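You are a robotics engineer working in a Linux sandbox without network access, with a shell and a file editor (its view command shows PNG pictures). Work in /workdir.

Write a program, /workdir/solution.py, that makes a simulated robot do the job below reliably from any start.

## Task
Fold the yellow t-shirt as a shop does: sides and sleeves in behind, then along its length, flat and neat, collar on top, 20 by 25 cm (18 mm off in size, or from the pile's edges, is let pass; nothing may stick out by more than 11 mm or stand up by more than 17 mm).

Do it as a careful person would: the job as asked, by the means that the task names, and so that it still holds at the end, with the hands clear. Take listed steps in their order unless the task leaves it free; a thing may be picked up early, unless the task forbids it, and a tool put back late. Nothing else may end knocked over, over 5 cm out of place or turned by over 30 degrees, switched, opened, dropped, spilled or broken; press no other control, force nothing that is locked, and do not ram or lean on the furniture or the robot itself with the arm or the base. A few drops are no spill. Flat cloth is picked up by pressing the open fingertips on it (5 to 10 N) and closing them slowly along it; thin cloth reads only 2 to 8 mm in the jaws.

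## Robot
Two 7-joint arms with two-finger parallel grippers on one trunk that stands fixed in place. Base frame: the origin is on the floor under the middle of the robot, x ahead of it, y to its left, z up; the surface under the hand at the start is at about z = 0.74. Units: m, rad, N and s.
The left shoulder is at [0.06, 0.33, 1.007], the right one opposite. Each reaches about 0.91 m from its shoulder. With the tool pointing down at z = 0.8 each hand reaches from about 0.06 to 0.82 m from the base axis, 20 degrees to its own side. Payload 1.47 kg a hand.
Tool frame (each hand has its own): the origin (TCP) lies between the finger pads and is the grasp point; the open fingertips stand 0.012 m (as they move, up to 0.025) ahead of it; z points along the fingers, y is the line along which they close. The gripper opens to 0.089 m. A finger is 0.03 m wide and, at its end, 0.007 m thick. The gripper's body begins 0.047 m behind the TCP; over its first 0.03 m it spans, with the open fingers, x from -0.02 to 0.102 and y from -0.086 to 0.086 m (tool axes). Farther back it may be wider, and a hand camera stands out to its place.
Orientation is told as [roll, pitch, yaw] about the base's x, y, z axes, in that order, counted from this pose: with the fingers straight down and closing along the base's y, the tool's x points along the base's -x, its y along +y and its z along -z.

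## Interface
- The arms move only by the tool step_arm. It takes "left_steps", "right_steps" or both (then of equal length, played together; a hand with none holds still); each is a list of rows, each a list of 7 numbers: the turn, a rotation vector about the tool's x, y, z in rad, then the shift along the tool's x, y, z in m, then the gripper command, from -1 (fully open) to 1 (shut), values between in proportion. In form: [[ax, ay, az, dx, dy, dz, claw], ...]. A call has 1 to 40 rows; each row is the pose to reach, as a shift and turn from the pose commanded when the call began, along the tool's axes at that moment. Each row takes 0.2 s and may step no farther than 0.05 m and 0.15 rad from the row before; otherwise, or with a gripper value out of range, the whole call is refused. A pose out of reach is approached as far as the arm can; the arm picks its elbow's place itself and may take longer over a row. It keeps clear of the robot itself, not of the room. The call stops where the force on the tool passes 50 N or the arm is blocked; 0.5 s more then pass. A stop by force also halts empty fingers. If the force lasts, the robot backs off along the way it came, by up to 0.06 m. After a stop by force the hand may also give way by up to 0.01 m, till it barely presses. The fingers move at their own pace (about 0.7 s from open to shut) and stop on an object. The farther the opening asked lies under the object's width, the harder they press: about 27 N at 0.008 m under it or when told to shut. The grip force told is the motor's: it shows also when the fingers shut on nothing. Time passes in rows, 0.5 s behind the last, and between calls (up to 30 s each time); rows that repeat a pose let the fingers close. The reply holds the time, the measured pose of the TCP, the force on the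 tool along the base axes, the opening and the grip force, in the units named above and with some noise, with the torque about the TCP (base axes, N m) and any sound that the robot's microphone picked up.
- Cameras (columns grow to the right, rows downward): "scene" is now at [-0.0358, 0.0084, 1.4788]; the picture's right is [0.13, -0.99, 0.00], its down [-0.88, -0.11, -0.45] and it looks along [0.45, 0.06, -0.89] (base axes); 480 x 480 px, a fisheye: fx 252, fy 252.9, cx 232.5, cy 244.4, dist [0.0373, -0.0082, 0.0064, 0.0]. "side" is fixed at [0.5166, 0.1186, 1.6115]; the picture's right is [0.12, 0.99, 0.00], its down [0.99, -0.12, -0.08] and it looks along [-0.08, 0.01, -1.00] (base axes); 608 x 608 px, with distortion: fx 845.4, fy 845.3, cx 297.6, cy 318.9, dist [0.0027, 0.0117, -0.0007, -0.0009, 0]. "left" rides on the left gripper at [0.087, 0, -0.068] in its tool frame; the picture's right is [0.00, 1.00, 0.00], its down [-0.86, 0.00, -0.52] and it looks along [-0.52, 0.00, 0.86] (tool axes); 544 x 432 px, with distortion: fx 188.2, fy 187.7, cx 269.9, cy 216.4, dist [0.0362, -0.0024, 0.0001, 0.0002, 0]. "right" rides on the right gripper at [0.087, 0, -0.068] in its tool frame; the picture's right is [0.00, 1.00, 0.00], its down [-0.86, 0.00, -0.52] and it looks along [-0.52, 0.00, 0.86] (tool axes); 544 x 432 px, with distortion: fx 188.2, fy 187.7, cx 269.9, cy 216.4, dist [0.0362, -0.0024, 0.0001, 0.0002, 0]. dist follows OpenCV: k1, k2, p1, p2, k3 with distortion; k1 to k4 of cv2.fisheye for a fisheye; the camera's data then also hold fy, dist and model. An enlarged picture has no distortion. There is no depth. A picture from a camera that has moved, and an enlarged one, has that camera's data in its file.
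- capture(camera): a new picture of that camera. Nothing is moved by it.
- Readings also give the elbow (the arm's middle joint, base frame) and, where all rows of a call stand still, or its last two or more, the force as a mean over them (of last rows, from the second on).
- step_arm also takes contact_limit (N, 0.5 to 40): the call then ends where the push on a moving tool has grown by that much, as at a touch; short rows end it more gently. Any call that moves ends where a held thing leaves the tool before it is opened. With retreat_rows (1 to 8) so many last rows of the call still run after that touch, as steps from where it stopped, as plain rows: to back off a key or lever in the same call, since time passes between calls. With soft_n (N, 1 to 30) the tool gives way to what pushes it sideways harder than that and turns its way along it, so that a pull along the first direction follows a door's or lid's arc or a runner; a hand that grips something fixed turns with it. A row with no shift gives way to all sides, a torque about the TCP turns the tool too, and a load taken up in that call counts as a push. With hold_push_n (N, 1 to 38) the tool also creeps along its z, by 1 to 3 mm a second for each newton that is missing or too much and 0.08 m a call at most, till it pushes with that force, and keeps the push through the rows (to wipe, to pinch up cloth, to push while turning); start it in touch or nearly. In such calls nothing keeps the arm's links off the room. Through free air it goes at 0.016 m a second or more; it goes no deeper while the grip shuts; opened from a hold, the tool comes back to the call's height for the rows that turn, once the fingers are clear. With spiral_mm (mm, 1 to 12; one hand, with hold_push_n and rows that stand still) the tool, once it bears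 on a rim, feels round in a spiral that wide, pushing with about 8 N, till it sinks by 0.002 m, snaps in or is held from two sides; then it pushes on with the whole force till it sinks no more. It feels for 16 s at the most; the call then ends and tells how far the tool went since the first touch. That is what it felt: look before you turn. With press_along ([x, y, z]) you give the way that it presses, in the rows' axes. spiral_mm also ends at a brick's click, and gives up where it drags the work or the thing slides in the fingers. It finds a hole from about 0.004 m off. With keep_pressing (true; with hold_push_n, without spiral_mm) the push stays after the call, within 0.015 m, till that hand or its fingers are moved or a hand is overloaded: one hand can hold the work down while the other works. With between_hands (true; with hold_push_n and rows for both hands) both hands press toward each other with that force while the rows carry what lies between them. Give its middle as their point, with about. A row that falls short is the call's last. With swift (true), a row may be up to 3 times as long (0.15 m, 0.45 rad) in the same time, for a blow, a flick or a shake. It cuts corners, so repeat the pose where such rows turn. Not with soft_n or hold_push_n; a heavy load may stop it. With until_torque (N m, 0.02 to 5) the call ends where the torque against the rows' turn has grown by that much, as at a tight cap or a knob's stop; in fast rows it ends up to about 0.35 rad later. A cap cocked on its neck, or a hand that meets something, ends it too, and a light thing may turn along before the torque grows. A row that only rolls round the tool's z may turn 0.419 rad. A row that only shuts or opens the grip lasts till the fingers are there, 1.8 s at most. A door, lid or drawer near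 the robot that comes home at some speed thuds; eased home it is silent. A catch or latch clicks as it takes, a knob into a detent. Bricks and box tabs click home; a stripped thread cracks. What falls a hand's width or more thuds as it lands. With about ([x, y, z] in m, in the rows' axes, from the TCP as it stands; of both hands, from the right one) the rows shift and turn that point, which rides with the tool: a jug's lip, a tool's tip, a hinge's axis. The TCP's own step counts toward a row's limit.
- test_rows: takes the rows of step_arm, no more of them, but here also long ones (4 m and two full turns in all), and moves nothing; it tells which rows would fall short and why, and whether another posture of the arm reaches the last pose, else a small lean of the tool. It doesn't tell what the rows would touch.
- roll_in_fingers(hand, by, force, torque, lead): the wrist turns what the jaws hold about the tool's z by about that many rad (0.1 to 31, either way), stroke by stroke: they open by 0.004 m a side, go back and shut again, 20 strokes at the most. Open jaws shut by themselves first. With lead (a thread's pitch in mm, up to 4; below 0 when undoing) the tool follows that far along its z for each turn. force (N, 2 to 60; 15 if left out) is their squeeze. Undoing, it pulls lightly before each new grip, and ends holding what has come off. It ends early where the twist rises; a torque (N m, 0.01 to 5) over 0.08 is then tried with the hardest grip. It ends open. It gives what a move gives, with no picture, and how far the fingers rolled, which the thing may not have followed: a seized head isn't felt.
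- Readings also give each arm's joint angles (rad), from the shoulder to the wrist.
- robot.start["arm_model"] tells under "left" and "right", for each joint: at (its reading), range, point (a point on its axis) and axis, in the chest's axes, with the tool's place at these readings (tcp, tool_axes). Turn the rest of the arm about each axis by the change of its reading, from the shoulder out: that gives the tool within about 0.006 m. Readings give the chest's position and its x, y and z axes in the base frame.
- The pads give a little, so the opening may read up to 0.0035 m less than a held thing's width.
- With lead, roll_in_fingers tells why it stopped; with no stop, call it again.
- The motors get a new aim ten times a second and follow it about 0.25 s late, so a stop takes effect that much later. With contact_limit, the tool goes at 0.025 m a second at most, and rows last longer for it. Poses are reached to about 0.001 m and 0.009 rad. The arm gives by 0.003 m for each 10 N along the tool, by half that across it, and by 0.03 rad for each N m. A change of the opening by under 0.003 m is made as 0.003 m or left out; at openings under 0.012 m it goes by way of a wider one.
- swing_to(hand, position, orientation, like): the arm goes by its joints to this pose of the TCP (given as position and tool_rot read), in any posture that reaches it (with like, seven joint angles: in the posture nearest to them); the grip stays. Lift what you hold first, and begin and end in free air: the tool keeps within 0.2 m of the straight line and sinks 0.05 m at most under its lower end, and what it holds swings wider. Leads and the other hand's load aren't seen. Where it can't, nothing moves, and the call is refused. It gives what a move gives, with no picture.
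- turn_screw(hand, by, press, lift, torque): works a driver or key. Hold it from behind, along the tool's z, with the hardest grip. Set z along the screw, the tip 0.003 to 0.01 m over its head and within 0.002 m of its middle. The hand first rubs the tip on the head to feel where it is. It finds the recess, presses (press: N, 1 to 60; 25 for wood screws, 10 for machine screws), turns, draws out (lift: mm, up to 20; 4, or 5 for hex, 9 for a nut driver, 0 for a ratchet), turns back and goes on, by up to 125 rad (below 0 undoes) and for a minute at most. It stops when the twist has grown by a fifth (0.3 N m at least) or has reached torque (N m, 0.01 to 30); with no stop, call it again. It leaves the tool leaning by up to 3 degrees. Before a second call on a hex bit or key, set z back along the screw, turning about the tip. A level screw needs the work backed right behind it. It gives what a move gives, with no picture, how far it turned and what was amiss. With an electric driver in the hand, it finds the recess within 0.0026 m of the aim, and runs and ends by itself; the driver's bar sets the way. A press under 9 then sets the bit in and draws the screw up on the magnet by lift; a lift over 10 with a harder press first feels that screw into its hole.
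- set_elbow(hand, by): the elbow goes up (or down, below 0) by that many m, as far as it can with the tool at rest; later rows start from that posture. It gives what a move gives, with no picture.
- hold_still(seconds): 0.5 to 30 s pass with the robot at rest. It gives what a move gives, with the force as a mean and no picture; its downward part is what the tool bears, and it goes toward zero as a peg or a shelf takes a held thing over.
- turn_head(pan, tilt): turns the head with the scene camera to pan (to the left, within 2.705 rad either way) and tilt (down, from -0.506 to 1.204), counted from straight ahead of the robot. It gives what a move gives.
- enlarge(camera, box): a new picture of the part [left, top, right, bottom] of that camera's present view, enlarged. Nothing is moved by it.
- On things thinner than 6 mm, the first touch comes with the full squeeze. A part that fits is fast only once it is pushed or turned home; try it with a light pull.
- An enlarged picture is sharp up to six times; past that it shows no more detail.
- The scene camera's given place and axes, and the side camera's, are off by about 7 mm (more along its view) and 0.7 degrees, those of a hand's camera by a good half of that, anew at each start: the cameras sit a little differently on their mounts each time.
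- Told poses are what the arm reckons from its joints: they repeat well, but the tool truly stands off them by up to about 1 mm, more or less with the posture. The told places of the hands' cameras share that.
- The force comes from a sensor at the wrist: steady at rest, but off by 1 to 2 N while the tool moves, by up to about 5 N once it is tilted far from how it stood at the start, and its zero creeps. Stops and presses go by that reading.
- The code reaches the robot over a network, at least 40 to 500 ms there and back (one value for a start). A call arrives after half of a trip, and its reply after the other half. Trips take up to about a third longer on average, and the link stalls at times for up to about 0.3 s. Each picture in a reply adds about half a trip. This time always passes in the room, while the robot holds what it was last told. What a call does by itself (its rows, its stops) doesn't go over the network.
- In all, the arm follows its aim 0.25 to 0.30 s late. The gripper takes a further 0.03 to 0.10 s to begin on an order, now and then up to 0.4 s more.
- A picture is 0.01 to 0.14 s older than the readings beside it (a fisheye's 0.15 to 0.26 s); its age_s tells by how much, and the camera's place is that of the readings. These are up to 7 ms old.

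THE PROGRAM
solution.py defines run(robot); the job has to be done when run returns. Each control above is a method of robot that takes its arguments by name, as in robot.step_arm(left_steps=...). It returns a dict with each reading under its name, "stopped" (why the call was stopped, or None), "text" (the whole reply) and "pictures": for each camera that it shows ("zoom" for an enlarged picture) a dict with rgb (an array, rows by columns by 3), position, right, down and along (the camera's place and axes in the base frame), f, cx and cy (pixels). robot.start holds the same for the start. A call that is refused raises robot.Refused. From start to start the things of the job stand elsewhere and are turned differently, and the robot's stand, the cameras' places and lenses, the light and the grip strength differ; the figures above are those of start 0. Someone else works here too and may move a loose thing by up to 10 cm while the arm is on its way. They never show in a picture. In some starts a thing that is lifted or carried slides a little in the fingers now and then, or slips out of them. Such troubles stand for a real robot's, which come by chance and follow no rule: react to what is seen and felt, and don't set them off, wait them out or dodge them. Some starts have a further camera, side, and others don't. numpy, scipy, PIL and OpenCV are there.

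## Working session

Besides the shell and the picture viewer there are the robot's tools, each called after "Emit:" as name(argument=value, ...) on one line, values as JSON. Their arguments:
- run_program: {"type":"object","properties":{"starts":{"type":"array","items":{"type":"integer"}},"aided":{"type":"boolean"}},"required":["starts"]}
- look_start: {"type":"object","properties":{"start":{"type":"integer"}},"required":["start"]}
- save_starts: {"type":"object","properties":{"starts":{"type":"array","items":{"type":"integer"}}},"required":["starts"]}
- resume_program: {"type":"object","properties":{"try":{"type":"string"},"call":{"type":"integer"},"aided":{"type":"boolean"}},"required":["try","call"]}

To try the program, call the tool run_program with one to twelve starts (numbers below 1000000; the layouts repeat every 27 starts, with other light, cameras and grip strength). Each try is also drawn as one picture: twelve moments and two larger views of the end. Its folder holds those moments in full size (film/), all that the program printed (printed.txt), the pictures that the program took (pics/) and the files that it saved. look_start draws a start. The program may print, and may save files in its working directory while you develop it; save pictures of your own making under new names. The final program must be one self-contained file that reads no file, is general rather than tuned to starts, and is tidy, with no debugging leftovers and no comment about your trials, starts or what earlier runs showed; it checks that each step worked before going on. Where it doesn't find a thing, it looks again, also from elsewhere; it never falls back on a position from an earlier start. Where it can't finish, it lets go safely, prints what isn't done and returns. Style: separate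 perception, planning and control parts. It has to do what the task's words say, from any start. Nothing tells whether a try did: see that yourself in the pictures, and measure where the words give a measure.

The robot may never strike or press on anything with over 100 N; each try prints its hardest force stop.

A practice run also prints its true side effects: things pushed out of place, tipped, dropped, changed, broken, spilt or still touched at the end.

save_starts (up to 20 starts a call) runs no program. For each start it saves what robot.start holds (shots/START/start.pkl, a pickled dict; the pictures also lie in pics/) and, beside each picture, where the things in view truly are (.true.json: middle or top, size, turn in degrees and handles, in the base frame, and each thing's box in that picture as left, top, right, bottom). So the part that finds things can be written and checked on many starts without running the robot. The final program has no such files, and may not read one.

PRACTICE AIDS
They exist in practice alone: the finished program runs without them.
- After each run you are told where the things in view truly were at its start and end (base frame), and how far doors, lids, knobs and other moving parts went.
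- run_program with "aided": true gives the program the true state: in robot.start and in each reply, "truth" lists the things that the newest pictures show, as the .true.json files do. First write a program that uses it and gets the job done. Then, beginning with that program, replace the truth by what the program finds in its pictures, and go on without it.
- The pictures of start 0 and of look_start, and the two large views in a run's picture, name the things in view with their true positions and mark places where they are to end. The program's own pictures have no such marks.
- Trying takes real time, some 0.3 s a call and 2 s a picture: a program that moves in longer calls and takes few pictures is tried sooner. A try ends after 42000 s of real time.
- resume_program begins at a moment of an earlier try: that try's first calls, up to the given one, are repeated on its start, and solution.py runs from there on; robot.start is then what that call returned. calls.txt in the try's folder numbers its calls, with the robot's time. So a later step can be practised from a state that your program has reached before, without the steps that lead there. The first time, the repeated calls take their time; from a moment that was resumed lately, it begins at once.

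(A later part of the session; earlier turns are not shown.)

```bash
cd /workdir; cat dev/prog.py | sed -n 420,820p
```

```text
    moved = pose + [*xy, up, 0, 0, 0, 0]
    if opening is not None:
        moved[OPENING] = opening
    return moved


def leaned(hand, pose, direction=None, spare=0.0):
    """The pose, leaned just enough (away from the shoulder by default) to be in reach, or None."""
    direction = heading(bearing(hand, pose)) if direction is None else direction
    pose = pose.copy()
    while not in_reach(hand, pose, spare):
        pose[LEAN] += 0.02 * direction
        if np.linalg.norm(pose[LEAN]) > MOST_LEAN:
            return None
    return pose


def reachable(hand, pose, spare=0.012):
    """The pose, leaned and if need be drawn toward the robot until it is in reach."""
    for _ in range(50):
        found = leaned(hand, pose, spare=spare)
        if found is not None:
            return found
        pose = shifted(pose, -0.01 * heading(bearing(hand, pose)))
    raise Setback("a pose is out of reach")


def park_pose(hand):
    return make_pose((0.42, 0.50 * SIDE[hand]), 1.03, opening=FULL_OPENING)


def view_pose(hand, centre, camera_z):
    """Puts the hand's camera over a place, with the fingers out of the way."""
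    pose = make_pose(centre, camera_z, lean=(0.33, 0.0), opening=FULL_OPENING)
    pose[:3] -= tool_axes(pose) @ (CAMERA_IN_TOOL - [0, 0, tips_ahead(FULL_OPENING)])
    pose[0] = max(pose[0], 0.40)
    while not in_reach(hand, pose, spare=0.012):
        pose = shifted(pose, -0.01 * heading(bearing(hand, pose)))
    return pose


@dataclass
class Grip:
    """A place on the shirt's border to pinch: one finger outside it, one `bite` inside."""
    point: np.ndarray
    outward: np.ndarray
    at_corner: bool = False
    bite: float = 0.026

    @property
    def held(self):
        """The spot of cloth that ends up at the fingertips."""
        return self.point - self.bite * self.outward


def pinch_pose(hand, grip, table_z):
    """Open fingers set down astride the border, or None if that is out of reach.

    Far from the shoulder the tool has to lean, which it can only do about the line of
    closing; that line is then turned as little as will do."""
    ahead = bearing(hand, grip.point)
    off = wrap(angle_of(grip.outward) + np.pi / 2 - ahead, np.pi)
    for share in np.linspace(1, 0, 11):
        yaw = ahead + share * off
        outward = heading(yaw + np.pi / 2)
        outward *= np.sign(heading(ahead + off + np.pi / 2) @ grip.outward)
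        inner = grip.held if share == 1 else grip.point - 0.012 * grip.outward - 0.016 * outward
        pose = make_pose(inner + outward * PINCH_OPENING / 2, table_z, yaw, -PINCH_TILT * outward,
                         PINCH_OPENING)
        pose = leaned(hand, pose, heading(yaw), spare=0.008)
        lean = np.inf if pose is None else abs(pose[LEAN] @ heading(yaw))
        if lean < 0.45 + 0.35 * (1 - abs(share * off) / (np.pi / 2)):
            return shifted(pose, up=0.010 * np.sin(lean))
    return None


def closing_line(pose, grip):
    """The level direction from the inner finger to the outer one."""
    line = heading(pose[YAW] + np.pi / 2)
    return line if line @ (pose[:2] - grip.held) > 0 else -line


def hover_pose(hand, pinch):
    return reachable(hand, shifted(pinch, up=0.085))


def middle_and_line(poses):
    return (poses["left"][:3] + poses["right"][:3]) / 2, poses["left"][:3] - poses["right"][:3]


def farthest_out(hand, y, z):
    pose = make_pose((0.9, y), z)
    while pose[0] > 0.5 and leaned(hand, pose, spare=0.012) is None:
        pose[0] -= 0.005
    return pose


def plan_hoist(poses, y, heights):
    """From any two holds to side by side about `y`, as far out as the arms reach."""
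    middle, line = middle_and_line(poses)
    span = np.linalg.norm(line)
    goal, goal_line = middle_and_line({hand: farthest_out(hand, y + SIDE[hand] * span / 2, heights[hand])
                                       for hand in HANDS})
    routes = {hand: [] for hand in HANDS}
    for rise, share in ((0.2, 0.0), (0.55, 0.33), (0.85, 0.66), (1.0, 1.0)):
        between = np.r_[span * heading((1 - share) * angle_of(line) + share * angle_of(goal_line)),
                        rise * goal_line[2]]
        for hand in HANDS:
            place = middle + (goal - middle) * [share, share, rise] + SIDE[hand] * between / 2
            routes[hand].append(reachable(hand, make_pose(place, place[2], (1 - share) * poses[hand][YAW])))
    return routes


def plan_lay(hand, y, end_x, floor, length):
    """Down and toward the robot, so that the `length` of cloth that hangs is drawn out on the table."""
    start_x = farthest_out(hand, y, floor + length - 0.02)[0]
    return [reachable(hand, make_pose((start_x + share * (end_x - start_x), y), floor + height))
            for share, height in ((0.0, length - 0.02), (0.5, 0.56 * length), (0.87, 0.06), (1.0, 0.018))]


def plan_arc(hand, pose, landing, height):
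    """Carries a held edge over a fold line to the pose `landing`."""
    return [reachable(hand, shifted(pose + (1 - np.cos(angle)) / 2 * (landing - pose), up=height * np.sin(angle)))
            for angle in np.linspace(0, np.pi, 9)[1:]]


def mirrored(point, line_point, normal):
    return point - 2 * ((point - line_point) @ normal) * normal


def flap_landing(pose, line, fold, normal, z):
    """Where a pinch that closed along `line` ends when its flap is turned over, and its new line.

    The fingers end pointing at the fold, so that the bit they hold falls away from it."""
    turn = 2 * wrap(angle_of(normal) - angle_of(line))
    line = heading(angle_of(line) + turn)
    return make_pose(mirrored(pose[:2], fold, normal), z, pose[YAW] + turn, LANDING_LEAN * line), line


NEAR_HAND_LEAN, LANDING_LEAN = 0.6, 0.35
END_LEAN = (0.17, 0.5)


def plan_end_pinches(grips, far_hand, table_z):
    """Pinches side by side on the strip's end; the near hand leans in under the far one's arm."""
    pinches = {}
    for hand, grip in grips.items():
        pose = None if grip is None else pinch_pose(hand, grip, table_z)
        if pose is None:
            raise Setback("the collar's end is out of reach")
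        if hand != far_hand:
            lean = pose[LEAN] @ heading(pose[YAW])
            pose[LEAN] += max(NEAR_HAND_LEAN - lean, 0.0) * heading(pose[YAW])
            pose[2] = table_z + 0.010 * np.sin(max(lean, NEAR_HAND_LEAN))
        pinches[hand] = pose
    return pinches


def end_landing(hand, pose, place, z, is_far):
    if is_far:
        return make_pose(place, z, pose[YAW])
    return make_pose(place, z, 0.0, (END_LEAN[0], -END_LEAN[1] * SIDE[hand]))


# The shoulder is held this far from the middle to lay the shirt by one side. The body then
# hangs from the inner end of the pinched ridge, which is where the fold comes to lie.
SHOULDER_U = 0.139
HEM_RISE = 0.033  # the hem's corner is held this much farther out than the fold needs


def corner_grip(corner):
    return Grip(corner.point, corner.outward, at_corner=True, bite=0.03)


def by_hand(grips):
    return dict(zip(HANDS, sorted(grips, key=lambda grip: -grip.point[1])))


def is_sleeve_tip(corner, fit):
    if fit is None or fit.matched.mean() < 0.36:
        return False
    u, v = fit.local(corner.point)
    return distance((abs(u), v), SLEEVE_TIP) < 0.03 and fit.share(np.sign(u), (0.1, 0.3), (0.0, 0.21)) > 0.6


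def outermost_grip(outline, fit, table):
    """The hand and the grip for a sleeve's tip, or else a square corner that sticks far out."""
    def merit(corner):
        return (distance(corner.point, outline.centre) - 0.03 * abs(corner.bend - np.pi / 2)
                + 0.15 * is_sleeve_tip(corner, fit))

    for corner in sorted(outline.corners(0.4), key=merit, reverse=True):
        for hand in sorted(HANDS, key=lambda hand: -SIDE[hand] * corner.point[1]):
            grip = corner_grip(corner)
            if corner.point[0] > table.near + 0.01 and pinch_pose(hand, grip, table.z) is not None:
                return hand, grip
    raise Setback("no corner of the shirt is in reach")


def farthest_corner(outline, way):
    corners = [c for c in outline.corners(0.5) if (c.point - outline.centre) @ way > 0.08]
    if not corners:
        raise Setback("no corner shows at the shirt's end")
    return max(corners, key=lambda c: c.point @ way + 0.02 * c.bend)


def end_grips(outline, way):
    """For a shirt drawn out by one corner, grips on that corner and on the end that trails `way`.

    Corners may lie on each other at the trailing tip, so that end is taken where it is widest."""
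    tip, leading = (farthest_corner(outline, sign * way) for sign in (1, -1))
    flanks = [c for c in outline.corners() if 0.04 < (tip.point - c.point) @ way < 0.17]
    across = [abs((c.point - leading.point) @ way[::-1]) for c in flanks]
    trailing = flanks[np.argmax(across)] if max(across, default=0.0) > 0.06 else tip
    return corner_grip(leading), corner_grip(trailing)


def edge_grip(outline, point, outward, radius, **options):
    border = outline.crossing(point, outward, radius)
    return None if border is None else Grip(border, outward, **options)


def shoulder_grip(outline, fit):
    place = (SHOULDER_U * fit.far_side, np.interp(SHOULDER_U, *HALF_PATTERN[2:5].T))
    return edge_grip(outline, fit.place(place), fit.direction((0, -1)), 0.045)


def far_hem_corner(outline, fit):
    return outline.corner_near(fit.place(HEM_CORNER * [fit.far_side, 1]), 0.06)


def hem_grip(outline, fit):
    """On the hem, so close to its far corner that the side seam brings both layers along."""
    corner = far_hem_corner(outline, fit)
    return corner and edge_grip(outline, corner.point - fit.direction((0.012 * fit.far_side, 0.0)),
                                fit.direction((0, 1)), 0.03)


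def side_grip(outline, fit):
    """On the far side's edge, next to the hem."""
    corner = far_hem_corner(outline, fit)
    return corner and edge_grip(outline, corner.point - fit.direction((0, 0.026)),
                                fit.direction((fit.far_side, 0)), 0.03, bite=0.02)


def sleeve_grip(outline, fit):
    """On the far sleeve's upper edge, close to its tip; None unless the sleeve lies out."""
    flip = np.array([fit.far_side, 1])
    tip = outline.points[np.argmax(fit.local(outline.points) @ (unit([1.0, -0.2]) * flip))]
    if distance(fit.local(tip), SLEEVE_TIP * flip) > 0.055 or abs(fit.local(tip)[0]) < 0.215:
        return None
    edge = unit(tip - fit.place(SHOULDER * flip))
    return edge_grip(outline, tip - 0.025 * edge, edge[::-1] * [1, -1] * fit.far_side, 0.03)


def far_side_shows(outline, fit):
    """Whether the far shoulder and hem can be told, with the body spread between them."""
    return (fit is not None and abs(np.cos(fit.angle)) > 0.45 and outline.area > 0.085
            and fit.matched.mean() > 0.33 and fit.share(fit.far_side, (0.0, 0.3), (0.0, 0.5)) > 0.5
            and hem_grip(outline, fit) is not None and shoulder_grip(outline, fit) is not None)


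def near_fold(outline, fit):
    """A point of the near side's fold line and its normal (away from the robot), or None."""
    local = fit.local(outline.points) * [-fit.far_side, 1]
    border = local[outline.sure & (local[:, 0] > 0) & (local[:, 1] > 0.07) & (local[:, 1] < 0.42)]
    if len(border) < 50:
        return None
    line = np.polyfit(border[:, 1], border[:, 0], 1)
    ends = np.array([(np.polyval(line, v), v) for v in (0.07, 0.42)])
    bulge = border[:, 0] - np.polyval(line, border[:, 1])
    if np.abs(ends[:, 0] - FOLDED_WIDTH / 2).max() > 0.035 or np.abs(bulge).max() > 0.02:
        return None
    first, last = fit.place(ends * [-fit.far_side, 1])
    normal = unit(last - first)[::-1] * [1, -1]
    return (first + last) / 2, normal * np.sign(normal[0])


def is_strip(box):
    """Whether both sides are folded in and the length is still to be folded."""
    return (box is not None and abs(box.width - FOLDED_WIDTH) < 0.035
            and abs(box.length - HEM_CORNER[1]) < 0.04 and box.stick_out < 0.025)


def is_pile(box):
    return (box is not None and abs(box.width - FOLDED_WIDTH) < 0.05
            and abs(box.length - FOLDED_LENGTH) < 0.05)


# ======================================================================================
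# Control
# ======================================================================================

class Arms:
    """Plays routes of poses through step_arm and keeps track of what was commanded."""
    READY_JOINTS = (-0.2, -0.3, 0.0, 2.0, 0.0, 1.4, 0.0)
    REPORTED_AXES = np.diag([-1.0, 1.0, -1.0])
    STIFFNESS = 1500.0

    def __init__(self, robot):
        self.robot = robot
        self.reading = robot.start
        self.pose = {hand: self.measured_pose(hand, 0.0, FULL_OPENING) for hand in HANDS}

    def force(self, hand):
        return np.array(self.reading[hand + "_force"], float)

    def holds_cloth(self, hand):
        return self.pose[hand][OPENING] == 0 and self.reading[hand + "_grip_width"] > 0.0007

    def measured_pose(self, hand, near_yaw, opening):
        axes = Rotation.from_euler("xyz", self.reading[hand + "_tool_rot"]).as_matrix() @ self.REPORTED_AXES
        fingers = axes[:, 2]
        lean = unit(fingers[:2]) * np.arccos(np.clip(-fingers[2], -1, 1))
        upright = Rotation.from_rotvec([-lean[1], lean[0], 0.0]).apply(axes[:, 0])
        tips = self.reading[hand + "_position"] + fingers * tips_ahead(opening)
        return make_pose(tips, tips[2], near_yaw + wrap(angle_of(upright) - near_yaw), lean, opening)

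    def swing(self, hand, pose):
        """To the pose, in a posture that leaves every joint room to move; False if that is refused."""
        turn = Rotation.from_matrix(tool_axes(pose) @ self.REPORTED_AXES).as_euler("xyz")
        try:
            self.reading = self.robot.swing_to(hand=hand, position=tcp_of(pose).tolist(),
                                               orientation=turn.tolist(), like=list(self.READY_JOINTS))
        except self.robot.Refused:
            return False
        self.pose[hand] = self.measured_pose(hand, pose[YAW], self.pose[hand][OPENING])
        return True

    def unwind(self, hand, most):
        """Takes up the ready posture again if the arm has wound away from it."""
        drift = np.abs(np.subtract(self.reading[hand + "_joint angles"], self.READY_JOINTS))
        if np.any(drift > most):
            self.swing(hand, self.pose[hand])

    def rows(self, hand, poses):
        origin, axes = tcp_of(self.pose[hand]), tool_axes(self.pose[hand])
        return [[*Rotation.from_matrix(axes.T @ tool_axes(pose)).as_rotvec().tolist(),
                 *((tcp_of(pose) - origin) @ axes).tolist(),
                 float(np.clip(1 - 2 * pose[OPENING] / FULL_OPENING, -1, 1))] for pose in poses]

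    def subdivide(self, routes, step, finger_step):
        """Row by row poses that take the hands through their waypoints together."""
        poses = {hand: [self.pose[hand]] for hand in routes}
        for leg in range(max(map(len, routes.values()))):
            ends = {hand: (poses[hand][-1], reachable(hand, route[min(leg, len(route) - 1)], 0.0))
                    for hand, route in routes.items()}
            need = max(max(distance(a[:3], b[:3]) / step, distance(tcp_of(a), tcp_of(b)) / 0.046,
                           distance(a[3:6], b[3:6]) / 0.135, abs(a[OPENING] - b[OPENING]) / finger_step)
                       for a, b in ends.values())
            for hand, (a, b) in ends.items():
                poses[hand] += list(np.linspace(a, b, max(1, int(np.ceil(need - 1e-6))) + 1)[1:])
        return {hand: rows[1:] for hand, rows in poses.items()}

    def move(self, routes, step=0.046, finger_step=1.0, contact_limit=None):
        """Returns whether the move ended at a touch; any other stop is a Setback."""
        poses = self.subdivide(routes, step, finger_step)
        options = {} if contact_limit is None else {"contact_limit": contact_limit}
        for first in range(0, len(next(iter(poses.values()))), 40):
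            batch = {hand: rows[first:first + 40] for hand, rows in poses.items()}
            self.reading = self.robot.step_arm(
                **{hand + "_steps": self.rows(hand, rows) for hand, rows in batch.items()}, **options)
            stopped = self.reading["stopped"]
            for hand, rows in batch.items():
                aim = rows[-1]
                actual = self.measured_pose(hand, aim[YAW], aim[OPENING])
                if distance(actual[:3], aim[:3]) > 0.02 or distance(actual[3:6], aim[3:6]) > 0.1:
                    stopped = stopped or "an arm fell short of its pose"
                self.pose[hand] = aim
            if stopped:
                for hand in batch:
                    self.pose[hand] = self.measured_pose(hand, *self.pose[hand][[YAW, OPENING]])
                if contact_limit is None:
                    raise Setback(str(stopped))
                return True
        return False

    def feel_table(self, hand, xy):
        """The height at which the fingertips meet the table, or None."""
        over = make_pose(xy, NOMINAL_TABLE_Z + 0.03, opening=PINCH_OPENING)
        self.move({hand: [shifted(over, up=0.06), over]})
        touched = self.move({hand: [shifted(over, up=-0.06)]}, step=0.003, contact_limit=4.0)
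        height = self.pose[hand][2]
        self.move({hand: [shifted(over, up=0.06), park_pose(hand)]})
        return height if touched else None

    def pinch(self, pinches, lines):
        """Presses the open fingertips down and shuts them toward the inner finger."""
        free = {hand: self.force(hand)[2] for hand in pinches}
        self.move({hand: [shifted(pose, up=0.012), shifted(pose, up=0.004), shifted(pose, up=-0.002)]
                   for hand, pose in pinches.items()})
        routes = {}
        for hand in pinches:
            push = self.force(hand)[2] - free[hand]
            ease = np.clip((push - np.clip(push, 5.0, 10.0)) / self.STIFFNESS, -0.003, 0.01)
            pressed = shifted(self.pose[hand], up=ease)
            shut = shifted(pressed, -lines[hand] * PINCH_OPENING / 2, 0.001, opening=0.0)
            routes[hand] = [pressed, shut, shut]
        self.move(routes, finger_step=0.012)

    def check_holds(self, hands):
```

```bash
cd /workdir; cat dev/prog.py | sed -n 820,1180p
```

```text
    def check_holds(self, hands):
        for hand in hands:
            if not self.holds_cloth(hand):
                raise Setback(f"the {hand} hand holds no cloth")

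    def release(self, wipes, lift=0.10):
        """Opens the hands, slides each by its wipe to smooth the held bit down, and lifts."""
        routes = {}
        for hand, wipe in wipes.items():
            opened = shifted(self.pose[hand], 0.6 * wipe, 0.002, PINCH_OPENING - 0.005)
            wiped = shifted(opened, 0.4 * wipe, 0.003)
            routes[hand] = [opened, wiped, reachable(hand, shifted(wiped, up=lift))]
        self.move(routes, finger_step=0.014)

    def park(self, hands=HANDS):
        routes = {hand: [park_pose(hand)] for hand in hands
                  if distance(self.pose[hand], park_pose(hand)) > 0.02}
        if routes:
            self.move(routes)
        for hand in hands:
            self.unwind(hand, 1.3)


class Eyes:
    """Takes pictures and turns them into outlines."""

    def __init__(self, robot):
        self.robot = robot
        self.mounts = {}

    def picture(self, camera):
        picture = self.robot.capture(camera=camera)["pictures"][camera]
        return corrected(picture, self.mounts.get(camera, np.zeros(6)))

    def enlarged(self, camera, box):
        picture = self.robot.enlarge(camera=camera, box=list(box))["pictures"]["zoom"]
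        return corrected(picture, self.mounts.get(camera, np.zeros(6)))

    def from_head(self, table):
        centre = ((table.near + table.far) / 2, 0.0)
        return find_outline(self.picture("scene"), table.z + 0.01, centre, (0.5, 0.9), cell=0.003)

    def from_above(self, hand, centre, z):
        return find_outline(self.enlarged(hand, (95, 10, 445, 288)), z, centre, 0.42)

    def close_up(self, hand, centre, z):
        return find_outline(self.picture(hand), z, centre, 0.11, cell=0.001)


# ======================================================================================
# The job
# ======================================================================================

class Folder:
    """Looks at the shirt, does the step that its state calls for, and looks again."""
    MOST_STEPS, MOST_SECONDS, MOST_FLIPS = 30, 900, 4
    STRIP_WIDTH = 0.188
    SIDE_ARC = 0.65
    SIDE_ALLOWANCE = 0.012
    LENGTH_ARC = 0.13
    OVERHANG = 0.03
    FOLD_X = 0.41
    TAUT_EASE = 0.008

    def __init__(self, robot):
        self.robot = robot
        self.arms = Arms(robot)
        self.eyes = Eyes(robot)
        self.table = None
        self.along = None  # from the collar to the hem, once the shirt lies face down
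        self.flips_left = self.MOST_FLIPS  # before the shirt is drawn out afresh
        self.alarms = 0  # how often in a row a close look has disagreed with the survey

    # ---- getting ready and looking

    def go_home(self):
        first, second = sorted(HANDS, key=lambda hand: -SIDE[hand] * self.arms.pose[hand][1])
        done = self.arms.swing(first, park_pose(first))
        self.arms.swing(second, park_pose(second))
        if not done:
            self.arms.swing(first, park_pose(first))
        self.arms.park()

    def search_with_head(self, find):
        for pan, tilt in ((0.0, 0.9), (0.5, 0.9), (-0.5, 0.9), (0.0, 1.2), (0.0, 0.6)):
            self.robot.turn_head(pan=pan, tilt=tilt)
            found = find()
            if found is not None:
                return found
        raise Setback("the table or the shirt is not to be seen")

    def prepare(self):
        """Finds the table, feels its height and calibrates the hands' cameras on its edges."""
        self.go_home()
        table = self.search_with_head(lambda: find_table(self.eyes.picture("scene")))
        heap = self.search_with_head(lambda: self.eyes.from_head(table))
        x = max(table.near + 0.1, 0.42)
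        hand = "right" if heap.centre[1] > 0 else "left"
        table.z = self.arms.feel_table(hand, (x, 0.36 * SIDE[hand])) or table.z
        pictures = []
        for ahead, height, yaw, lean in ((0.08, 0.33, 1.2, 0.0), (0.0, 0.15, 1.2, 0.0), (0.0, 0.15, 0.0, 0.3),
                                         (0.0, 0.15, -1.2, 0.0), (0.08, 0.33, -1.2, 0.0), (0.08, 0.36, 0.0, 0.5)):
            self.arms.move({hand: [reachable(hand, make_pose(
                (x + ahead, 0.32 * SIDE[hand]), table.z + height, yaw * SIDE[hand], (lean, 0.0),
                FULL_OPENING))] for hand in HANDS})
            pictures += [(hand, self.eyes.picture(hand)) for hand in HANDS]
        self.eyes.mounts, self.table = calibrate_mounts(pictures, table)

    def look_from_above(self, hand, centre):
        """The shirt's outline by one hand's camera, which moves on if it is off the mark."""
        other = self.arms.pose[OTHER[hand]]
        for _ in range(2):
            aim = np.array(centre)
            aim[1] = SIDE[hand] * max(SIDE[hand] * aim[1], SIDE[hand] * other[1] + 0.28)
            self.arms.move({hand: [view_pose(hand, aim, self.table.z + 0.52)]})
            outline = self.eyes.from_above(hand, centre, self.table.z + 0.005)
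            if outline is None:
                break
            if outline.sure.mean() > 0.93 or distance(outline.centre, centre) < 0.07:
                break
            centre = outline.centre
        if outline is None:
            raise Setback("the shirt is not under the camera")
        return outline

    def survey(self):
        """The outline of the shirt lying free."""
        self.arms.park()
        rough = self.eyes.from_head(self.table) or self.search_with_head(lambda: self.eyes.from_head(self.table))
        centre = (rough.points.min(0) + rough.points.max(0)) / 2
        return self.look_from_above("left" if centre[1] > 0 else "right", centre)

    # ---- taking hold

    def plan_pinches(self, grips):
        if any(grip is None for grip in grips.values()):
            raise Setback("a place to pinch does not show")
        pinches = {hand: pinch_pose(hand, grip, self.table.z) for hand, grip in grips.items()}
        if any(pinch is None for pinch in pinches.values()):
            raise Setback("a place to pinch is out of reach")
        return pinches

    def confirm(self, hand, grip, outline):
        """The grip as the hovering hand sees it; a Setback if the shirt has been moved."""
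        close = self.eyes.close_up(hand, grip.point, self.table.z + 0.004)
        near = [] if close is None else close.points[close.sure & (distance(close.points, grip.point) < 0.07)]
        if len(near) < 5 or np.median(cKDTree(outline.points).query(near)[0]) > 0.012 * (1 + self.alarms):
            self.alarms += 1
            raise Setback("the shirt is not where it was seen")
        if grip.at_corner:
            corner = close.corner_near(grip.point, 0.02, 0.3)
            point = corner and corner.point
        else:
            point = close.crossing(grip.point, grip.outward, 0.015)
        return grip if point is None else replace(grip, point=point)

    def take(self, grips, outline, pinches=None):
        """Pinches the grips; returns by hand the direction from the inner to the outer finger."""
        plan = pinches or self.plan_pinches
        routes = {hand: [park_pose(hand)] for hand in HANDS if not self.arms.holds_cloth(hand)}
        routes.update({hand: [hover_pose(hand, pinch)] for hand, pinch in plan(grips).items()})
        self.arms.move(routes)
        for hand in grips:
            self.arms.unwind(hand, [1.7, np.inf, 1.7] + [np.inf] * 4)
        grips = {hand: self.confirm(hand, grip, outline) for hand, grip in grips.items()}
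        self.alarms, lines, missing = 0, {}, grips
        for tries_left in (1, 0):
            pinches = plan(missing)
            lines.update({hand: closing_line(pinches[hand], missing[hand]) for hand in missing})
            self.arms.pinch(pinches, lines)
            missing = {hand: replace(grip, point=grip.point - 0.012 * grip.outward)
                       for hand, grip in missing.items() if not self.arms.holds_cloth(hand)}
            if not missing or not tries_left:
                break
            self.arms.release(dict.fromkeys(missing, np.zeros(2)), lift=0.03)
        self.arms.check_holds(grips)
        return lines

    def carry(self, routes, **options):
        self.arms.move(routes, **options)
        self.arms.check_holds(routes)

    def pull_taut(self, most):
        """Draws the hands apart until the cloth between them pulls, then eases off."""
        line = unit(middle_and_line(self.arms.pose)[1][:2])

        def apart(by):
            return {hand: [reachable(hand, shifted(self.arms.pose[hand], SIDE[hand] * by * line))]
                    for hand in HANDS}

        if self.arms.move(apart(most), step=0.005, contact_limit=2.0):
            self.carry(apart(-self.TAUT_EASE))

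    def release_outward(self, hands):
        self.arms.release({hand: np.array([0.0, 0.035 * SIDE[hand]]) for hand in hands})

    # ---- opening the heap

    def trail_out(self, hand):
        """Hangs the shirt from one hand and draws it out toward the other hand's side."""
        x, z, side = max(self.table.near + 0.175, 0.50), self.table.z, SIDE[hand]
        self.carry({hand: [reachable(hand, make_pose((x, y * side), z + height, bearing(hand, (x, y * side))))
                           for y, height in ((self.arms.pose[hand][1] * side, 0.22), (0.38, 0.50), (0.41, 0.63),
                                             (0.15, 0.33), (-0.10, 0.09), (-0.21, 0.02))]})
        self.arms.release({hand: np.array([0.0, -0.03 * side])})
        return self.look_from_above(hand, (x, 0.05 * side))

    def hang_and_lay(self, end, length, slack, raised=None):
        """Hangs the shirt from both hands and lays it out toward the robot, till they are at `end`."""
        floors = {hand: self.table.z + HEM_RISE * (hand == raised) for hand in HANDS}
        self.carry(plan_hoist(self.arms.pose, end[1], {hand: floors[hand] + length + 0.05 for hand in HANDS}))
        self.pull_taut(slack)
        self.carry({hand: plan_lay(hand, self.arms.pose[hand][1], end[0], floors[hand], length) for hand in HANDS})

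    def open_out(self, outline, fit):
        """Draws the shirt out by one corner, then hangs it by both ends and lays it down."""
        self.along, self.flips_left = None, self.MOST_FLIPS
        hand, grip = outermost_grip(outline, fit, self.table)
        for tries_left in (2, 1, 0):
            self.take({hand: grip}, outline)
            outline = self.trail_out(hand)
            way = np.array([0.0, SIDE[hand]])
            grip = corner_grip(farthest_corner(outline, way))
            if np.ptp(outline.points @ way) > 0.45 or not tries_left:
                break
        self.take(by_hand(end_grips(outline, way)), outline)
        span = distance(*(self.arms.pose[hand][:2] for hand in HANDS))
        self.hang_and_lay((0.35, -0.08 * SIDE[hand]), 0.42, np.clip((0.6 - span) / 2, 0.01, 0.08))
        overhang = self.table.near + 0.045 - self.arms.pose[hand][0]
        if overhang > 0:
            self.carry({hand: [shifted(pose, (overhang / 2, 0.0), 0.4 * overhang), shifted(pose, (overhang, 0.0), 0.005)]
                        for hand, pose in self.arms.pose.items()})
        self.release_outward(HANDS)

    # ---- folding

    def lay_by_side(self, outline, fit, face_up):
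        """Turns the shirt over. The held side falls on top: from face up, on the back."""
        shoulder, hem = shoulder_grip(outline, fit), hem_grip(outline, fit)
        hem_hand = "left" if hem.point[1] > shoulder.point[1] else "right"
        side, self.along = SIDE[hem_hand], None
        self.take({hem_hand: hem, OTHER[hem_hand]: shoulder}, outline)
        end_x = max(self.table.near + 0.055, self.FOLD_X)
        self.hang_and_lay((end_x, -0.075 * side * face_up), 0.405, 0.03, raised=hem_hand)
        self.carry({hem_hand: [shifted(self.arms.pose[hem_hand], (HEM_RISE * x, 0.0), -HEM_RISE * z)
                               for x, z in ((0.7, 0.3), (1.0, 1.0))]})
        self.release_outward(HANDS)
        if face_up:
            self.along = np.array([0.0, side])

    def fold_a_side(self, outline, fit):
        """Goes on with a smooth shirt whose far side shows; returns False if it is given up."""
        face_up = outline.shows_print(fit.place(PRINT_MIDDLE))
        fold = None if face_up or self.along is None else near_fold(outline, fit)
        if fold is not None and sleeve_grip(outline, fit) is not None:
            self.fold_second_side(outline, fit, *fold)
            return True
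        self.flips_left -= not face_up
        if self.flips_left > 0:
            self.lay_by_side(outline, fit, face_up)
        return self.flips_left > 0

    def fold_second_side(self, outline, fit, near_point, normal):
        """Carries the far sleeve and hem corner over a line parallel to the first fold."""
        self.along = fit.direction((0, 1))
        sleeve, side = sleeve_grip(outline, fit), side_grip(outline, fit)
        if side is None:
            raise Setback("the hem's corner does not show")
        grips = by_hand([sleeve, side])
        lines = self.take(grips, outline)
        pleat = np.clip(SLEEVE_TIP[0] - 0.025 - abs(fit.local(sleeve.point)[0]), 0.0, 0.04)
        fold, routes, wipes = near_point + (self.STRIP_WIDTH + self.SIDE_ALLOWANCE / 2) * normal, {}, {}
        for hand, grip in grips.items():
            pull, height = (pleat, 0.028) if grip is sleeve else (0.0, 0.015)
            start = shifted(self.arms.pose[hand], pull * normal, 0.012)
            landing, line = flap_landing(start, lines[hand], fold, normal, self.table.z + height)
            routes[hand] = [reachable(hand, start),
                            *plan_arc(hand, start, landing, self.SIDE_ARC * (start[:2] - fold) @ normal)]
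            wipes[hand] = -0.035 * line
        self.carry(routes, step=0.03)
        self.arms.release(wipes)

    def fold_length(self, outline, box):
        """Carries the collar's end over to the hem."""
        collar = box.centre - box.along * box.length / 2
        far_hand = "left" if box.along[1] < 0 else "right"
        offsets = {far_hand: 0.077, OTHER[far_hand]: -0.077}
        grips = {hand: edge_grip(outline, collar + offset * box.across, -box.along, 0.05)
                 for hand, offset in offsets.items()}
        self.take(grips, outline, lambda grips: plan_end_pinches(grips, far_hand, self.table.z))
        fold, routes = box.centre + box.along * self.OVERHANG / 2, {}
        for hand in grips:
            pose = self.arms.pose[hand]
            landing = end_landing(hand, pose, mirrored(pose[:2], fold, box.along), self.table.z + 0.022, hand == far_hand)
            routes[hand] = plan_arc(hand, pose, landing, self.LENGTH_ARC)
        self.carry(routes, step=0.035)
        self.arms.release(dict.fromkeys(grips, 0.04 * box.along))
        self.arms.park([OTHER[far_hand]])

    def step(self):
        """Does the next step; returns True when there is none left."""
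        outline = self.survey()
        box = None if self.along is None else fit_box(outline, self.along)
        if is_pile(box):
            print(f"folded to {box.width:.3f} by {box.length:.3f} m, stick-out {box.stick_out:.3f}")
            return True
        if is_strip(box):
            self.fold_length(outline, box)
            return False
        fit = fit_pattern(outline)
        if not (far_side_shows(outline, fit) and self.fold_a_side(outline, fit)):
            self.open_out(outline, fit)
        return False

    def let_go(self):
        """Sets down on the table whatever is held, then lifts the hands clear and parks them."""
        arms = self.arms
        held = [hand for hand in HANDS if arms.holds_cloth(hand)]
        shut = [hand for hand in HANDS if hand not in held and arms.pose[hand][OPENING] == 0]
        with suppress(Setback):
            if shut:
                arms.release(dict.fromkeys(shut, np.zeros(2)))
            arms.park([hand for hand in HANDS if hand not in held])
        with suppress(Setback):
            if any(arms.pose[hand][2] > self.table.z + 0.06 for hand in held):
                x = max(self.table.near + 0.15, 0.5)
                arms.move({hand: [make_pose((x, 0.2 * SIDE[hand]), self.table.z + 0.05)] for hand in held})
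        with suppress(Setback):
            if held:
                arms.release(dict.fromkeys(held, np.zeros(2)))
        try:
            arms.park()
        except Setback:
            with suppress(Setback):
                self.go_home()

    def run(self):
        for _ in range(self.MOST_STEPS):
            try:
                if self.table is None:
                    self.prepare()
                if self.step():
                    self.arms.park()
                    return
            except Setback as setback:
                print("Setback:", setback)
                self.let_go()
            if self.arms.reading["t"] > self.MOST_SECONDS:
                break
        self.let_go()
        print("Not done: the shirt is not folded.")


def run(robot):
    Folder(robot).run()
```

```bash
cd /workdir; cat dev/wrap.py; cat dev/seq.py; cat dev/view.py; ls runs/010_start48 | head -30; cat runs/010_start48/printed.txt | head -20; head -40 runs/010_start48/log.txt
```

```text
"""development wrapper: logs every call, picture and step of prog.Folder to files; prints little."""
import sys,os,time,pickle,traceback,contextlib,functools,numpy as np,cv2
import prog as P
class Done(BaseException): pass
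class Proxy:
    def __init__(s,robot,limit,wall):
        s.robot=robot; s.start=robot.start; s.Refused=robot.Refused; s.n=0; s.r=robot.start; s.limit=limit; s.t0=time.time(); s.wall=wall; s.tag='start'; s.f=open('log.txt','w',buffering=1); s.trace=[]
    def truth(s): return (s.r.get('truth') or [None])[0]
    def log(s,*a): print(*a,file=s.f)
    def __getattr__(s,name):
        def call(**k):
            if s.r['t']>s.limit or time.time()-s.t0>s.wall: raise Done()
            r=getattr(s.robot,name)(**k); s.n+=1; s.r=dict(s.r,**{a:b for a,b in r.items() if a!='pictures'})
            for cam,p in (r.get('pictures') or {}).items():
                q=dict(p); q['jpg']=cv2.imencode('.jpg',q.pop('rgb'),[cv2.IMWRITE_JPEG_QUALITY,95])[1]
                pickle.dump(dict(pic=q,cam=k.get('camera'),truth=s.truth(),r=s.r),open(f'{s.n:03d}_{s.tag}_{cam}.pkl','wb'))
            if name not in('capture','enlarge'):
                f=lambda v,n=3:np.round(np.array(v,float),n).tolist()
                s.log(f"  [{s.n}] {name} t{r['t']} w{time.time()-s.t0:.0f}",*[f"|{h[0]} {f(r[h+'_position'])} F{f(r[h+'_force'],1)} o{r[h+'_grip_width']:.4f} q{f(r[h+'_joint angles'],1)}" for h in P.HANDS if h+'_steps' in k or k.get('hand')==h],r['stopped'] or '')
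                extra=[l for l in r['text'].split('\n') if l and not l.startswith(('t:','left_','right_','chest','head','left joints','right joints'))]
                if extra: s.log('     TEXT',extra)
            return r
        return call
STEPS='prepare survey take trail_out hang_and_lay open_out lay_by_side lay_by_shoulders fold_second_side fold_length let_go touch_up'.split()
def stereo(px,job,c,tag):
    h='left' if c[1]>0 else 'right'; px.tag=tag+'_film'
    for dy in (0.05,-0.05):
        job.arms.move({h:[P.view_pose(h,c+[0,dy*P.SIDE[h]],job.table.z+0.33)]}); px.enlarge(camera=h,box=[130,30,410,270])
    return h
def inspect(px,job,press):
    c=np.array(px.truth()['centre'][:2]); A=job.arms; z=job.table.z; h=stereo(px,job,c,'stereo'); s=P.SIDE[h]; px.log('top before',px.truth()['top_z'])
    low=P.make_pose(c+[0,0.21*s],z+0.11,np.pi/2*s,(0,-0.55*s),P.FULL_OPENING)
    A.move({h:[P.shifted(low,up=0.1),low]}); px.tag='low_film'; px.enlarge(camera=h,box=[130,60,410,280])
    if press and job.along is not None:
        for off in (0.045,-0.045):
            p=P.make_pose(c-0.095*job.along+[off,0],z+0.075,np.pi/2*s,opening=0.05); A.move({h:[P.shifted(p,up=0.03),p]})
            A.move({h:[P.shifted(p,up=-0.07)]},step=0.005,contact_limit=10.); A.move({h:[p]})
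        stereo(px,job,c,'pressed'); px.log('top after',px.truth()['top_z'])
def run(robot,variant={},limit=330,wall=3.2*3600,truth_face=False,film=True):
    px=Proxy(robot,limit,wall); story=[]
    class F(P.Folder): pass
    for k,v in variant.items(): setattr(F,k,v) if hasattr(F,k) else setattr(P,k,v)
    def logged(name):
        f=getattr(P.Folder,name)
        def g(self,*a,**k):
            old=px.tag; px.tag=name; t=px.truth(); px.log(name,'t',px.r['t'],*([t['own_corners'],t['neck'],'top',t['top_z'],'open',t['lies_open']] if t else []))
            if name=='take': px.log('   grips',{h:g and (g.point.round(3).tolist(),g.outward.round(2).tolist()) for h,g in a[0].items()})
            if name not in('survey','take','trail_out','hang_and_lay'): story.append(('first' if a[2] else 'flip') if name=='lay_by_side' else name.replace('fold_','').replace('lay_by_','')); story[-1]+=f"@{px.r['t']:.0f}"*('@' not in story[-1])
            try: return f(self,*a,**k)
            finally:
                px.tag=old
                if name=='prepare': px.log('table',self.table,{h:m.round(4).tolist() for h,m in self.eyes.mounts.items()}); pickle.dump((self.table,self.eyes.mounts),open('calib.pk','wb'))
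        return g
    for n in STEPS:
        if hasattr(P.Folder,n): setattr(F,n,logged(n))
    def carry(self,*a,**k):
        P.Folder.carry(self,*a,**k)
        if film and k.get('step',1)>0.01 and len(next(iter(a[0].values())))>2: old=px.tag; px.tag+='_film'; px.enlarge(camera='scene',box=[115,60,365,310]); px.tag=old
    F.carry=carry
    px.log(variant); F(px) if 0 else None
    with contextlib.redirect_stdout(px.f):
        job=F(px)
        try: job.run()
        except Done: story.append('LIMIT')
        except Exception: traceback.print_exc(file=px.f); story.append('CRASH '+traceback.format_exc()[-200:])
    try:
        px.limit=px.wall=1e9; px.tag='end_film'; t=px.truth(); p=px.capture(camera='scene')['pictures']['scene']
        u,v=P.project(p,t['centre']); px.enlarge(camera='scene',box=[int(u-55),int(v-55),int(u+55),int(v+55)])
    except Exception: pass
    if 'LIMIT' not in story and px.truth():
        try: inspect(px,job,variant.get('PRESS'))
        except Exception: traceback.print_exc(file=px.f)
    px.log('END',px.r['t'],px.truth()); px.log(*story)
    print(*story[1:],'end',px.r['t'],*[l.strip() for l in open('log.txt') if l.startswith(('folded','Not done'))])
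from view import *
sz=int(sys.argv[1]); n=int(sys.argv[2]); T=[]
for k in sys.argv[4].split(','):
    row=[tile(f,sz,0.36) for f in zooms(f'/workdir/runs/{sys.argv[3]}_start{k}')[1:]]; T+=row+[row[0]*0]*(-len(row)%n)
grid(T,n)
import sys,glob,pickle,os,re; sys.path.insert(0,'/workdir/dev')
from tfit import *
def load(f):
    d=pickle.load(open(f,'rb')); p=d['pic']; p['rgb']=cv2.imdecode(p['jpg'],1); c=os.path.dirname(f)+'/calib.pk'
    if os.path.exists(c) and d['cam'] in HANDS: d['pic']=corrected(p,pickle.load(open(c,'rb'))[1][d['cam']])
    return d
def outl(d,half=0.36,cell=0.002):
    o=find_outline(d['pic'],0.745,(0.6,0),(0.6,0.9),0.004)
    return o and find_outline(d['pic'],0.745,(o.points.min(0)+o.points.max(0))/2,half,cell)
def tile(f,sz,half=0.33,fit=True):
    d=load(f); t=d['truth']; label=f.split('start')[-1][:-9]; p=d['pic']
    if 'film' in f or not f.endswith('zoom.pkl'):
        k=sz/max(p['rgb'].shape); im=cv2.resize(p['rgb'][:,:,::-1],None,fx=k,fy=k,interpolation=cv2.INTER_AREA); out=np.zeros((sz,sz,3),np.uint8); out[:im.shape[0],:im.shape[1]]=im[:sz,:sz]; cv2.putText(out,label,(3,14),0,0.45,(0,255,0),1); return out
    o=outl(d,half,min(0.002,2*half/sz))
    if o is None: return np.zeros((sz,sz,3),np.uint8)
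    return draw(o,fit_pattern(o) if fit else None,sz,label,t['own_corners']+[t['neck']] if t else [])
def zooms(run,film=False):
    fs=[f for f in sorted(glob.glob(run+'/*_zoom.pkl')) if film or 'film' not in f]; n=lambda f:int(os.path.basename(f)[:3]); tag=lambda f:os.path.basename(f)[4:]
    return [f for f,g in zip(fs,fs[1:]+[None]) if not(g and n(g)==n(f)+2 and tag(g)==tag(f) and 'film' not in f)]
if __name__=='__main__':
    # view.py SIZE COLS RUN STARTS [regex] [half] [nofit]
    sz=int(sys.argv[1]); n=int(sys.argv[2]); tiles=[]; rx=sys.argv[5] if len(sys.argv)>5 else ''; half=float(sys.argv[6]) if len(sys.argv)>6 else 0.33
    for k in sys.argv[4].split(','):
        run=(sys.argv[3] if '/' in sys.argv[3] else '/workdir/runs/'+sys.argv[3])+'_start'+k
        row=[tile(f,sz,half,len(sys.argv)<8) for f in zooms(run,'film' in rx) if re.search(rx,os.path.basename(f))]; tiles+=row
    grid(tiles,n)
004_prepare_scene.pkl
006_prepare_scene.pkl
011_prepare_left.pkl
012_prepare_right.pkl
014_prepare_left.pkl
015_prepare_right.pkl
017_prepare_left.pkl
018_prepare_right.pkl
020_prepare_left.pkl
021_prepare_right.pkl
023_prepare_left.pkl
024_prepare_right.pkl
026_prepare_left.pkl
027_prepare_right.pkl
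029_survey_scene.pkl
031_survey_zoom.pkl
033_take_left.pkl
035_survey_scene.pkl
037_survey_zoom.pkl
039_take_left.pkl
041_survey_scene.pkl
043_survey_zoom.pkl
045_take_left.pkl
047_survey_scene.pkl
049_survey_zoom.pkl
051_take_left.pkl
053_survey_scene.pkl
055_survey_zoom.pkl
057_take_left.pkl
059_survey_scene.pkl
open_out@38 let_go@41 open_out@48 let_go@50 open_out@55 let_go@58 open_out@65 let_go@68 open_out@74 let_go@77 open_out@84 let_go@86 open_out@92 let_go@97 open_out@104 let_go@107 open_out@114 let_go@117 open_out@124 let_go@126 open_out@133 let_go@136 open_out@142 let_go@145 open_out@150 let_go@152 open_out@159 let_go@165 open_out@172 let_go@175 open_out@182 let_go@185 open_out@192 let_go@194 open_out@201 let_go@204 open_out@210 let_go@212 open_out@219 let_go@222 open_out@229 let_go@235 open_out@240 let_go@243 LIMIT end 245.1
{'HEM_RISE': 0.025, 'LENGTH_ARC': 0.11, 'SIDE_ARC': 0.55}
prepare t 0.0 [[0.451, 0.078, 0.746], [0.485, 0.12, 0.742], [0.514, 0.057, 0.741], [0.532, 0.236, 0.747]] [0.555, 0.123, 0.742] top 0.82 open 0.2
  [1] swing_to t3.3 w14 |l [0.42, 0.5, 1.042] F[0.1, -0.3, 0.4] o0.0888 q[-0.1, -0.3, -0.3, 2.1, -0.1, 1.3, -0.4] 
  [2] swing_to t6.5 w25 |r [0.42, -0.501, 1.042] F[-0.3, -0.2, -0.3] o0.0888 q[-0.1, -0.3, -0.3, 2.1, -0.1, 1.3, -0.4] 
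  [3] turn_head t7.9 w31 
  [5] turn_head t9.2 w37 
  [7] step_arm t11.6 w47 |r [0.419, -0.36, 0.793] F[-0.1, -0.3, -0.3] o0.0449 q[0.0, -0.0, -0.1, 2.6, -0.0, 0.5, -0.1] 
  [8] step_arm t14.5 w58 |r [0.419, -0.36, 0.763] F[0.1, -0.2, 0.1] o0.0449 q[0.0, 0.1, -0.1, 2.6, 0.0, 0.4, -0.1] stopped in row 12 (right hand): the force on the tool changed by as much as was asked; the commanded pose now lies on the row's line, as far along as the tool got
     TEXT ["stopped in row 12 (right hand): the force on the tool changed by as much as was asked; the commanded pose now lies on the row's line, as far along as the tool got"]
  [9] step_arm t16.7 w66 |r [0.419, -0.5, 1.042] F[0.2, -0.4, -0.4] o0.0888 q[-0.1, -0.3, -0.3, 2.1, -0.1, 1.3, -0.4] 
  [10] step_arm t19.1 w76 |l [0.5, 0.319, 1.081] F[0.5, 0.1, 0.3] o0.0888 q[-0.1, -0.1, 0.1, 1.9, 0.0, 1.4, 1.2] |r [0.499, -0.32, 1.082] F[-0.1, 0.0, 0.2] o0.0888 q[-0.1, -0.1, 0.1, 1.9, 0.0, 1.4, 1.2] 
  [13] step_arm t21.0 w87 |l [0.419, 0.32, 0.901] F[0.0, 0.2, 0.0] o0.0888 q[-0.1, -0.3, 0.1, 2.5, 0.0, 0.9, 1.2] |r [0.419, -0.32, 0.902] F[0.5, -0.4, -0.3] o0.0888 q[-0.1, -0.3, 0.1, 2.5, 0.0, 0.9, 1.2] 
  [16] step_arm t23.9 w101 |l [0.417, 0.32, 0.9] F[0.0, 0.2, 0.2] o0.0888 q[0.1, -0.5, -0.1, 2.8, -0.1, 0.5, 0.1] |r [0.416, -0.32, 0.9] F[0.1, -0.2, -0.2] o0.0888 q[0.1, -0.5, -0.1, 2.8, -0.1, 0.5, 0.1] 
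  [19] step_arm t26.7 w115 |l [0.42, 0.32, 0.902] F[0.3, 0.1, 0.0] o0.0888 q[0.4, -0.3, -0.3, 2.5, -0.1, 0.9, -1.1] |r [0.42, -0.32, 0.902] F[0.0, -0.2, 0.1] o0.0888 q[0.4, -0.3, -0.4, 2.5, -0.1, 0.9, -1.1] 
  [22] step_arm t28.7 w125 |l [0.5, 0.32, 1.082] F[-0.2, 0.3, -0.1] o0.0888 q[0.4, -0.1, -0.3, 1.9, -0.0, 1.4, -1.1] |r [0.499, -0.32, 1.082] F[-0.2, -0.2, -0.1] o0.0888 q[0.4, -0.1, -0.3, 1.9, -0.1, 1.4, -1.1] 
  [25] step_arm t31.6 w138 |l [0.494, 0.319, 1.11] F[0.0, 0.3, 0.0] o0.0888 q[0.2, -0.5, -0.1, 2.3, -0.1, 0.9, 0.1] |r [0.493, -0.321, 1.11] F[0.0, -0.2, -0.4] o0.0888 q[0.2, -0.5, -0.1, 2.3, -0.1, 0.9, 0.1] 
table Table(near=np.float64(0.22226965390009865), far=np.float64(0.8976196709074359), z=np.float64(0.7397082072497321)) {'left': [0.0031, -0.0043, 0.007, 0.0037, 0.001, -0.0014], 'right': [-0.0033, -0.0005, 0.0088, 0.0007, 0.0007, 0.0037]}
survey t 31.6 [[0.451, 0.078, 0.746], [0.485, 0.12, 0.742], [0.514, 0.057, 0.741], [0.532, 0.236, 0.747]] [0.555, 0.123, 0.742] top 0.82 open 0.2
  [28] step_arm t34.0 w150 |l [0.42, 0.5, 1.042] F[-0.1, 0.2, 0.2] o0.0888 q[0.1, -0.3, -0.5, 2.1, -0.1, 1.3, -0.3] |r [0.419, -0.5, 1.042] F[0.4, -0.5, -0.3] o0.0888 q[0.1, -0.3, -0.5, 2.1, -0.1, 1.3, -0.3] 
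  [30] step_arm t37.6 w166 |l [0.453, 0.09, 1.167] F[0.0, -0.1, -0.1] o0.0888 q[0.3, -0.3, 0.2, 1.8, -0.1, 1.3, 0.6] 
open_out t 37.6 [[0.451, 0.078, 0.746], [0.485, 0.12, 0.742], [0.514, 0.057, 0.741], [0.532, 0.236, 0.747]] [0.555, 0.123, 0.742] top 0.82 open 0.2
take t 37.6 [[0.451, 0.078, 0.746], [0.485, 0.12, 0.742], [0.514, 0.057, 0.741], [0.532, 0.236, 0.747]] [0.555, 0.123, 0.742] top 0.82 open 0.2
   grips {'left': ([0.521, 0.239], [0.11, 0.99])}
  [32] step_arm t40.9 w182 |l [0.521, 0.233, 0.848] F[-0.3, 0.4, -0.4] o0.0449 q[0.2, 0.2, -0.0, 2.2, 0.1, 0.8, 0.0] |r [0.419, -0.5, 1.042] F[-0.2, -0.2, 0.0] o0.0888 q[0.1, -0.3, -0.5, 2.1, -0.1, 1.3, -0.3] 
Setback: the shirt is not where it was seen
let_go t 40.9 [[0.451, 0.078, 0.746], [0.485, 0.12, 0.742], [0.514, 0.057, 0.741], [0.532, 0.236, 0.747]] [0.555, 0.123, 0.742] top 0.82 open 0.2
  [34] step_arm t44.0 w197 |l [0.421, 0.499, 1.042] F[-0.5, 0.3, 0.0] o0.0888 q[-0.1, -0.3, -0.3, 2.1, -0.1, 1.3, -0.4] 
survey t 44.0 [[0.451, 0.078, 0.746], [0.485, 0.12, 0.742], [0.514, 0.057, 0.741], [0.532, 0.236, 0.747]] [0.555, 0.123, 0.742] top 0.82 open 0.2
  [36] step_arm t47.8 w215 |l [0.453, 0.089, 1.167] F[0.0, 0.5, -0.1] o0.0888 q[0.2, -0.3, 0.4, 1.8, -0.1, 1.3, 0.6] 
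open_out t 47.8 [[0.451, 0.078, 0.746], [0.485, 0.12, 0.742], [0.514, 0.057, 0.741], [0.532, 0.236, 0.747]] [0.555, 0.123, 0.742] top 0.82 open 0.2
take t 47.8 [[0.451, 0.078, 0.746], [0.485, 0.12, 0.742], [0.514, 0.057, 0.741], [0.532, 0.236, 0.747]] [0.555, 0.123, 0.742] top 0.82 open 0.2
   grips {'left': ([0.521, 0.239], [0.1, 1.0])}
  [38] step_arm t50.2 w226 |l [0.521, 0.234, 0.848] F[0.6, -0.3, 0.1] o0.0455 q[0.1, 0.2, 0.1, 2.2, 0.1, 0.8, 0.0] |r [0.419, -0.5, 1.042] F[-0.1, -0.4, 0.1] o0.0888 q[0.1, -0.3, -0.5, 2.1, -0.1, 1.3, -0.3] 
Setback: the shirt is not where it was seen
let_go t 50.2 [[0.451, 0.078, 0.746], [0.485, 0.12, 0.742], [0.514, 0.057, 0.741], [0.532, 0.236, 0.747]] [0.555, 0.123, 0.742] top 0.82 open 0.2
  [40] step_arm t52.5 w238 |l [0.42, 0.501, 1.042] F[-0.4, 0.5, -0.3] o0.0888 q[-0.2, -0.3, -0.2, 2.1, -0.1, 1.3, -0.4] 
survey t 52.5 [[0.451, 0.078, 0.746], [0.485, 0.12, 0.742], [0.514, 0.057, 0.741], [0.532, 0.236, 0.747]] [0.555, 0.123, 0.742] top 0.82 open 0.2
  [42] step_arm t55.3 w250 |l [0.452, 0.091, 1.167] F[-0.1, 0.3, -0.1] o0.0888 q[0.0, -0.3, 0.5, 1.8, -0.0, 1.3, 0.5] 
open_out t 55.3 [[0.451, 0.078, 0.746], [0.485, 0.12, 0.742], [0.514, 0.057, 0.741], [0.532, 0.236, 0.747]] [0.555, 0.123, 0.742] top 0.82 open 0.2
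take t 55.3 [[0.451, 0.078, 0.746], [0.485, 0.12, 0.742], [0.514, 0.057, 0.741], [0.532, 0.236, 0.747]] [0.555, 0.123, 0.742] top 0.82 open 0.2
```

```bash
cd /workdir/dev; python seq.py 200 9 010 40,41,42,43,44,45; cp t.png t1.png; python seq.py 200 9 010 46,47,48,49,50,66; cp t.png t2.png; python -c "
from PIL import Image
print(Image.open('t1.png').size, Image.open('t2.png').size)"
```

```text
(1800, 1200) (1800, 1600)
```

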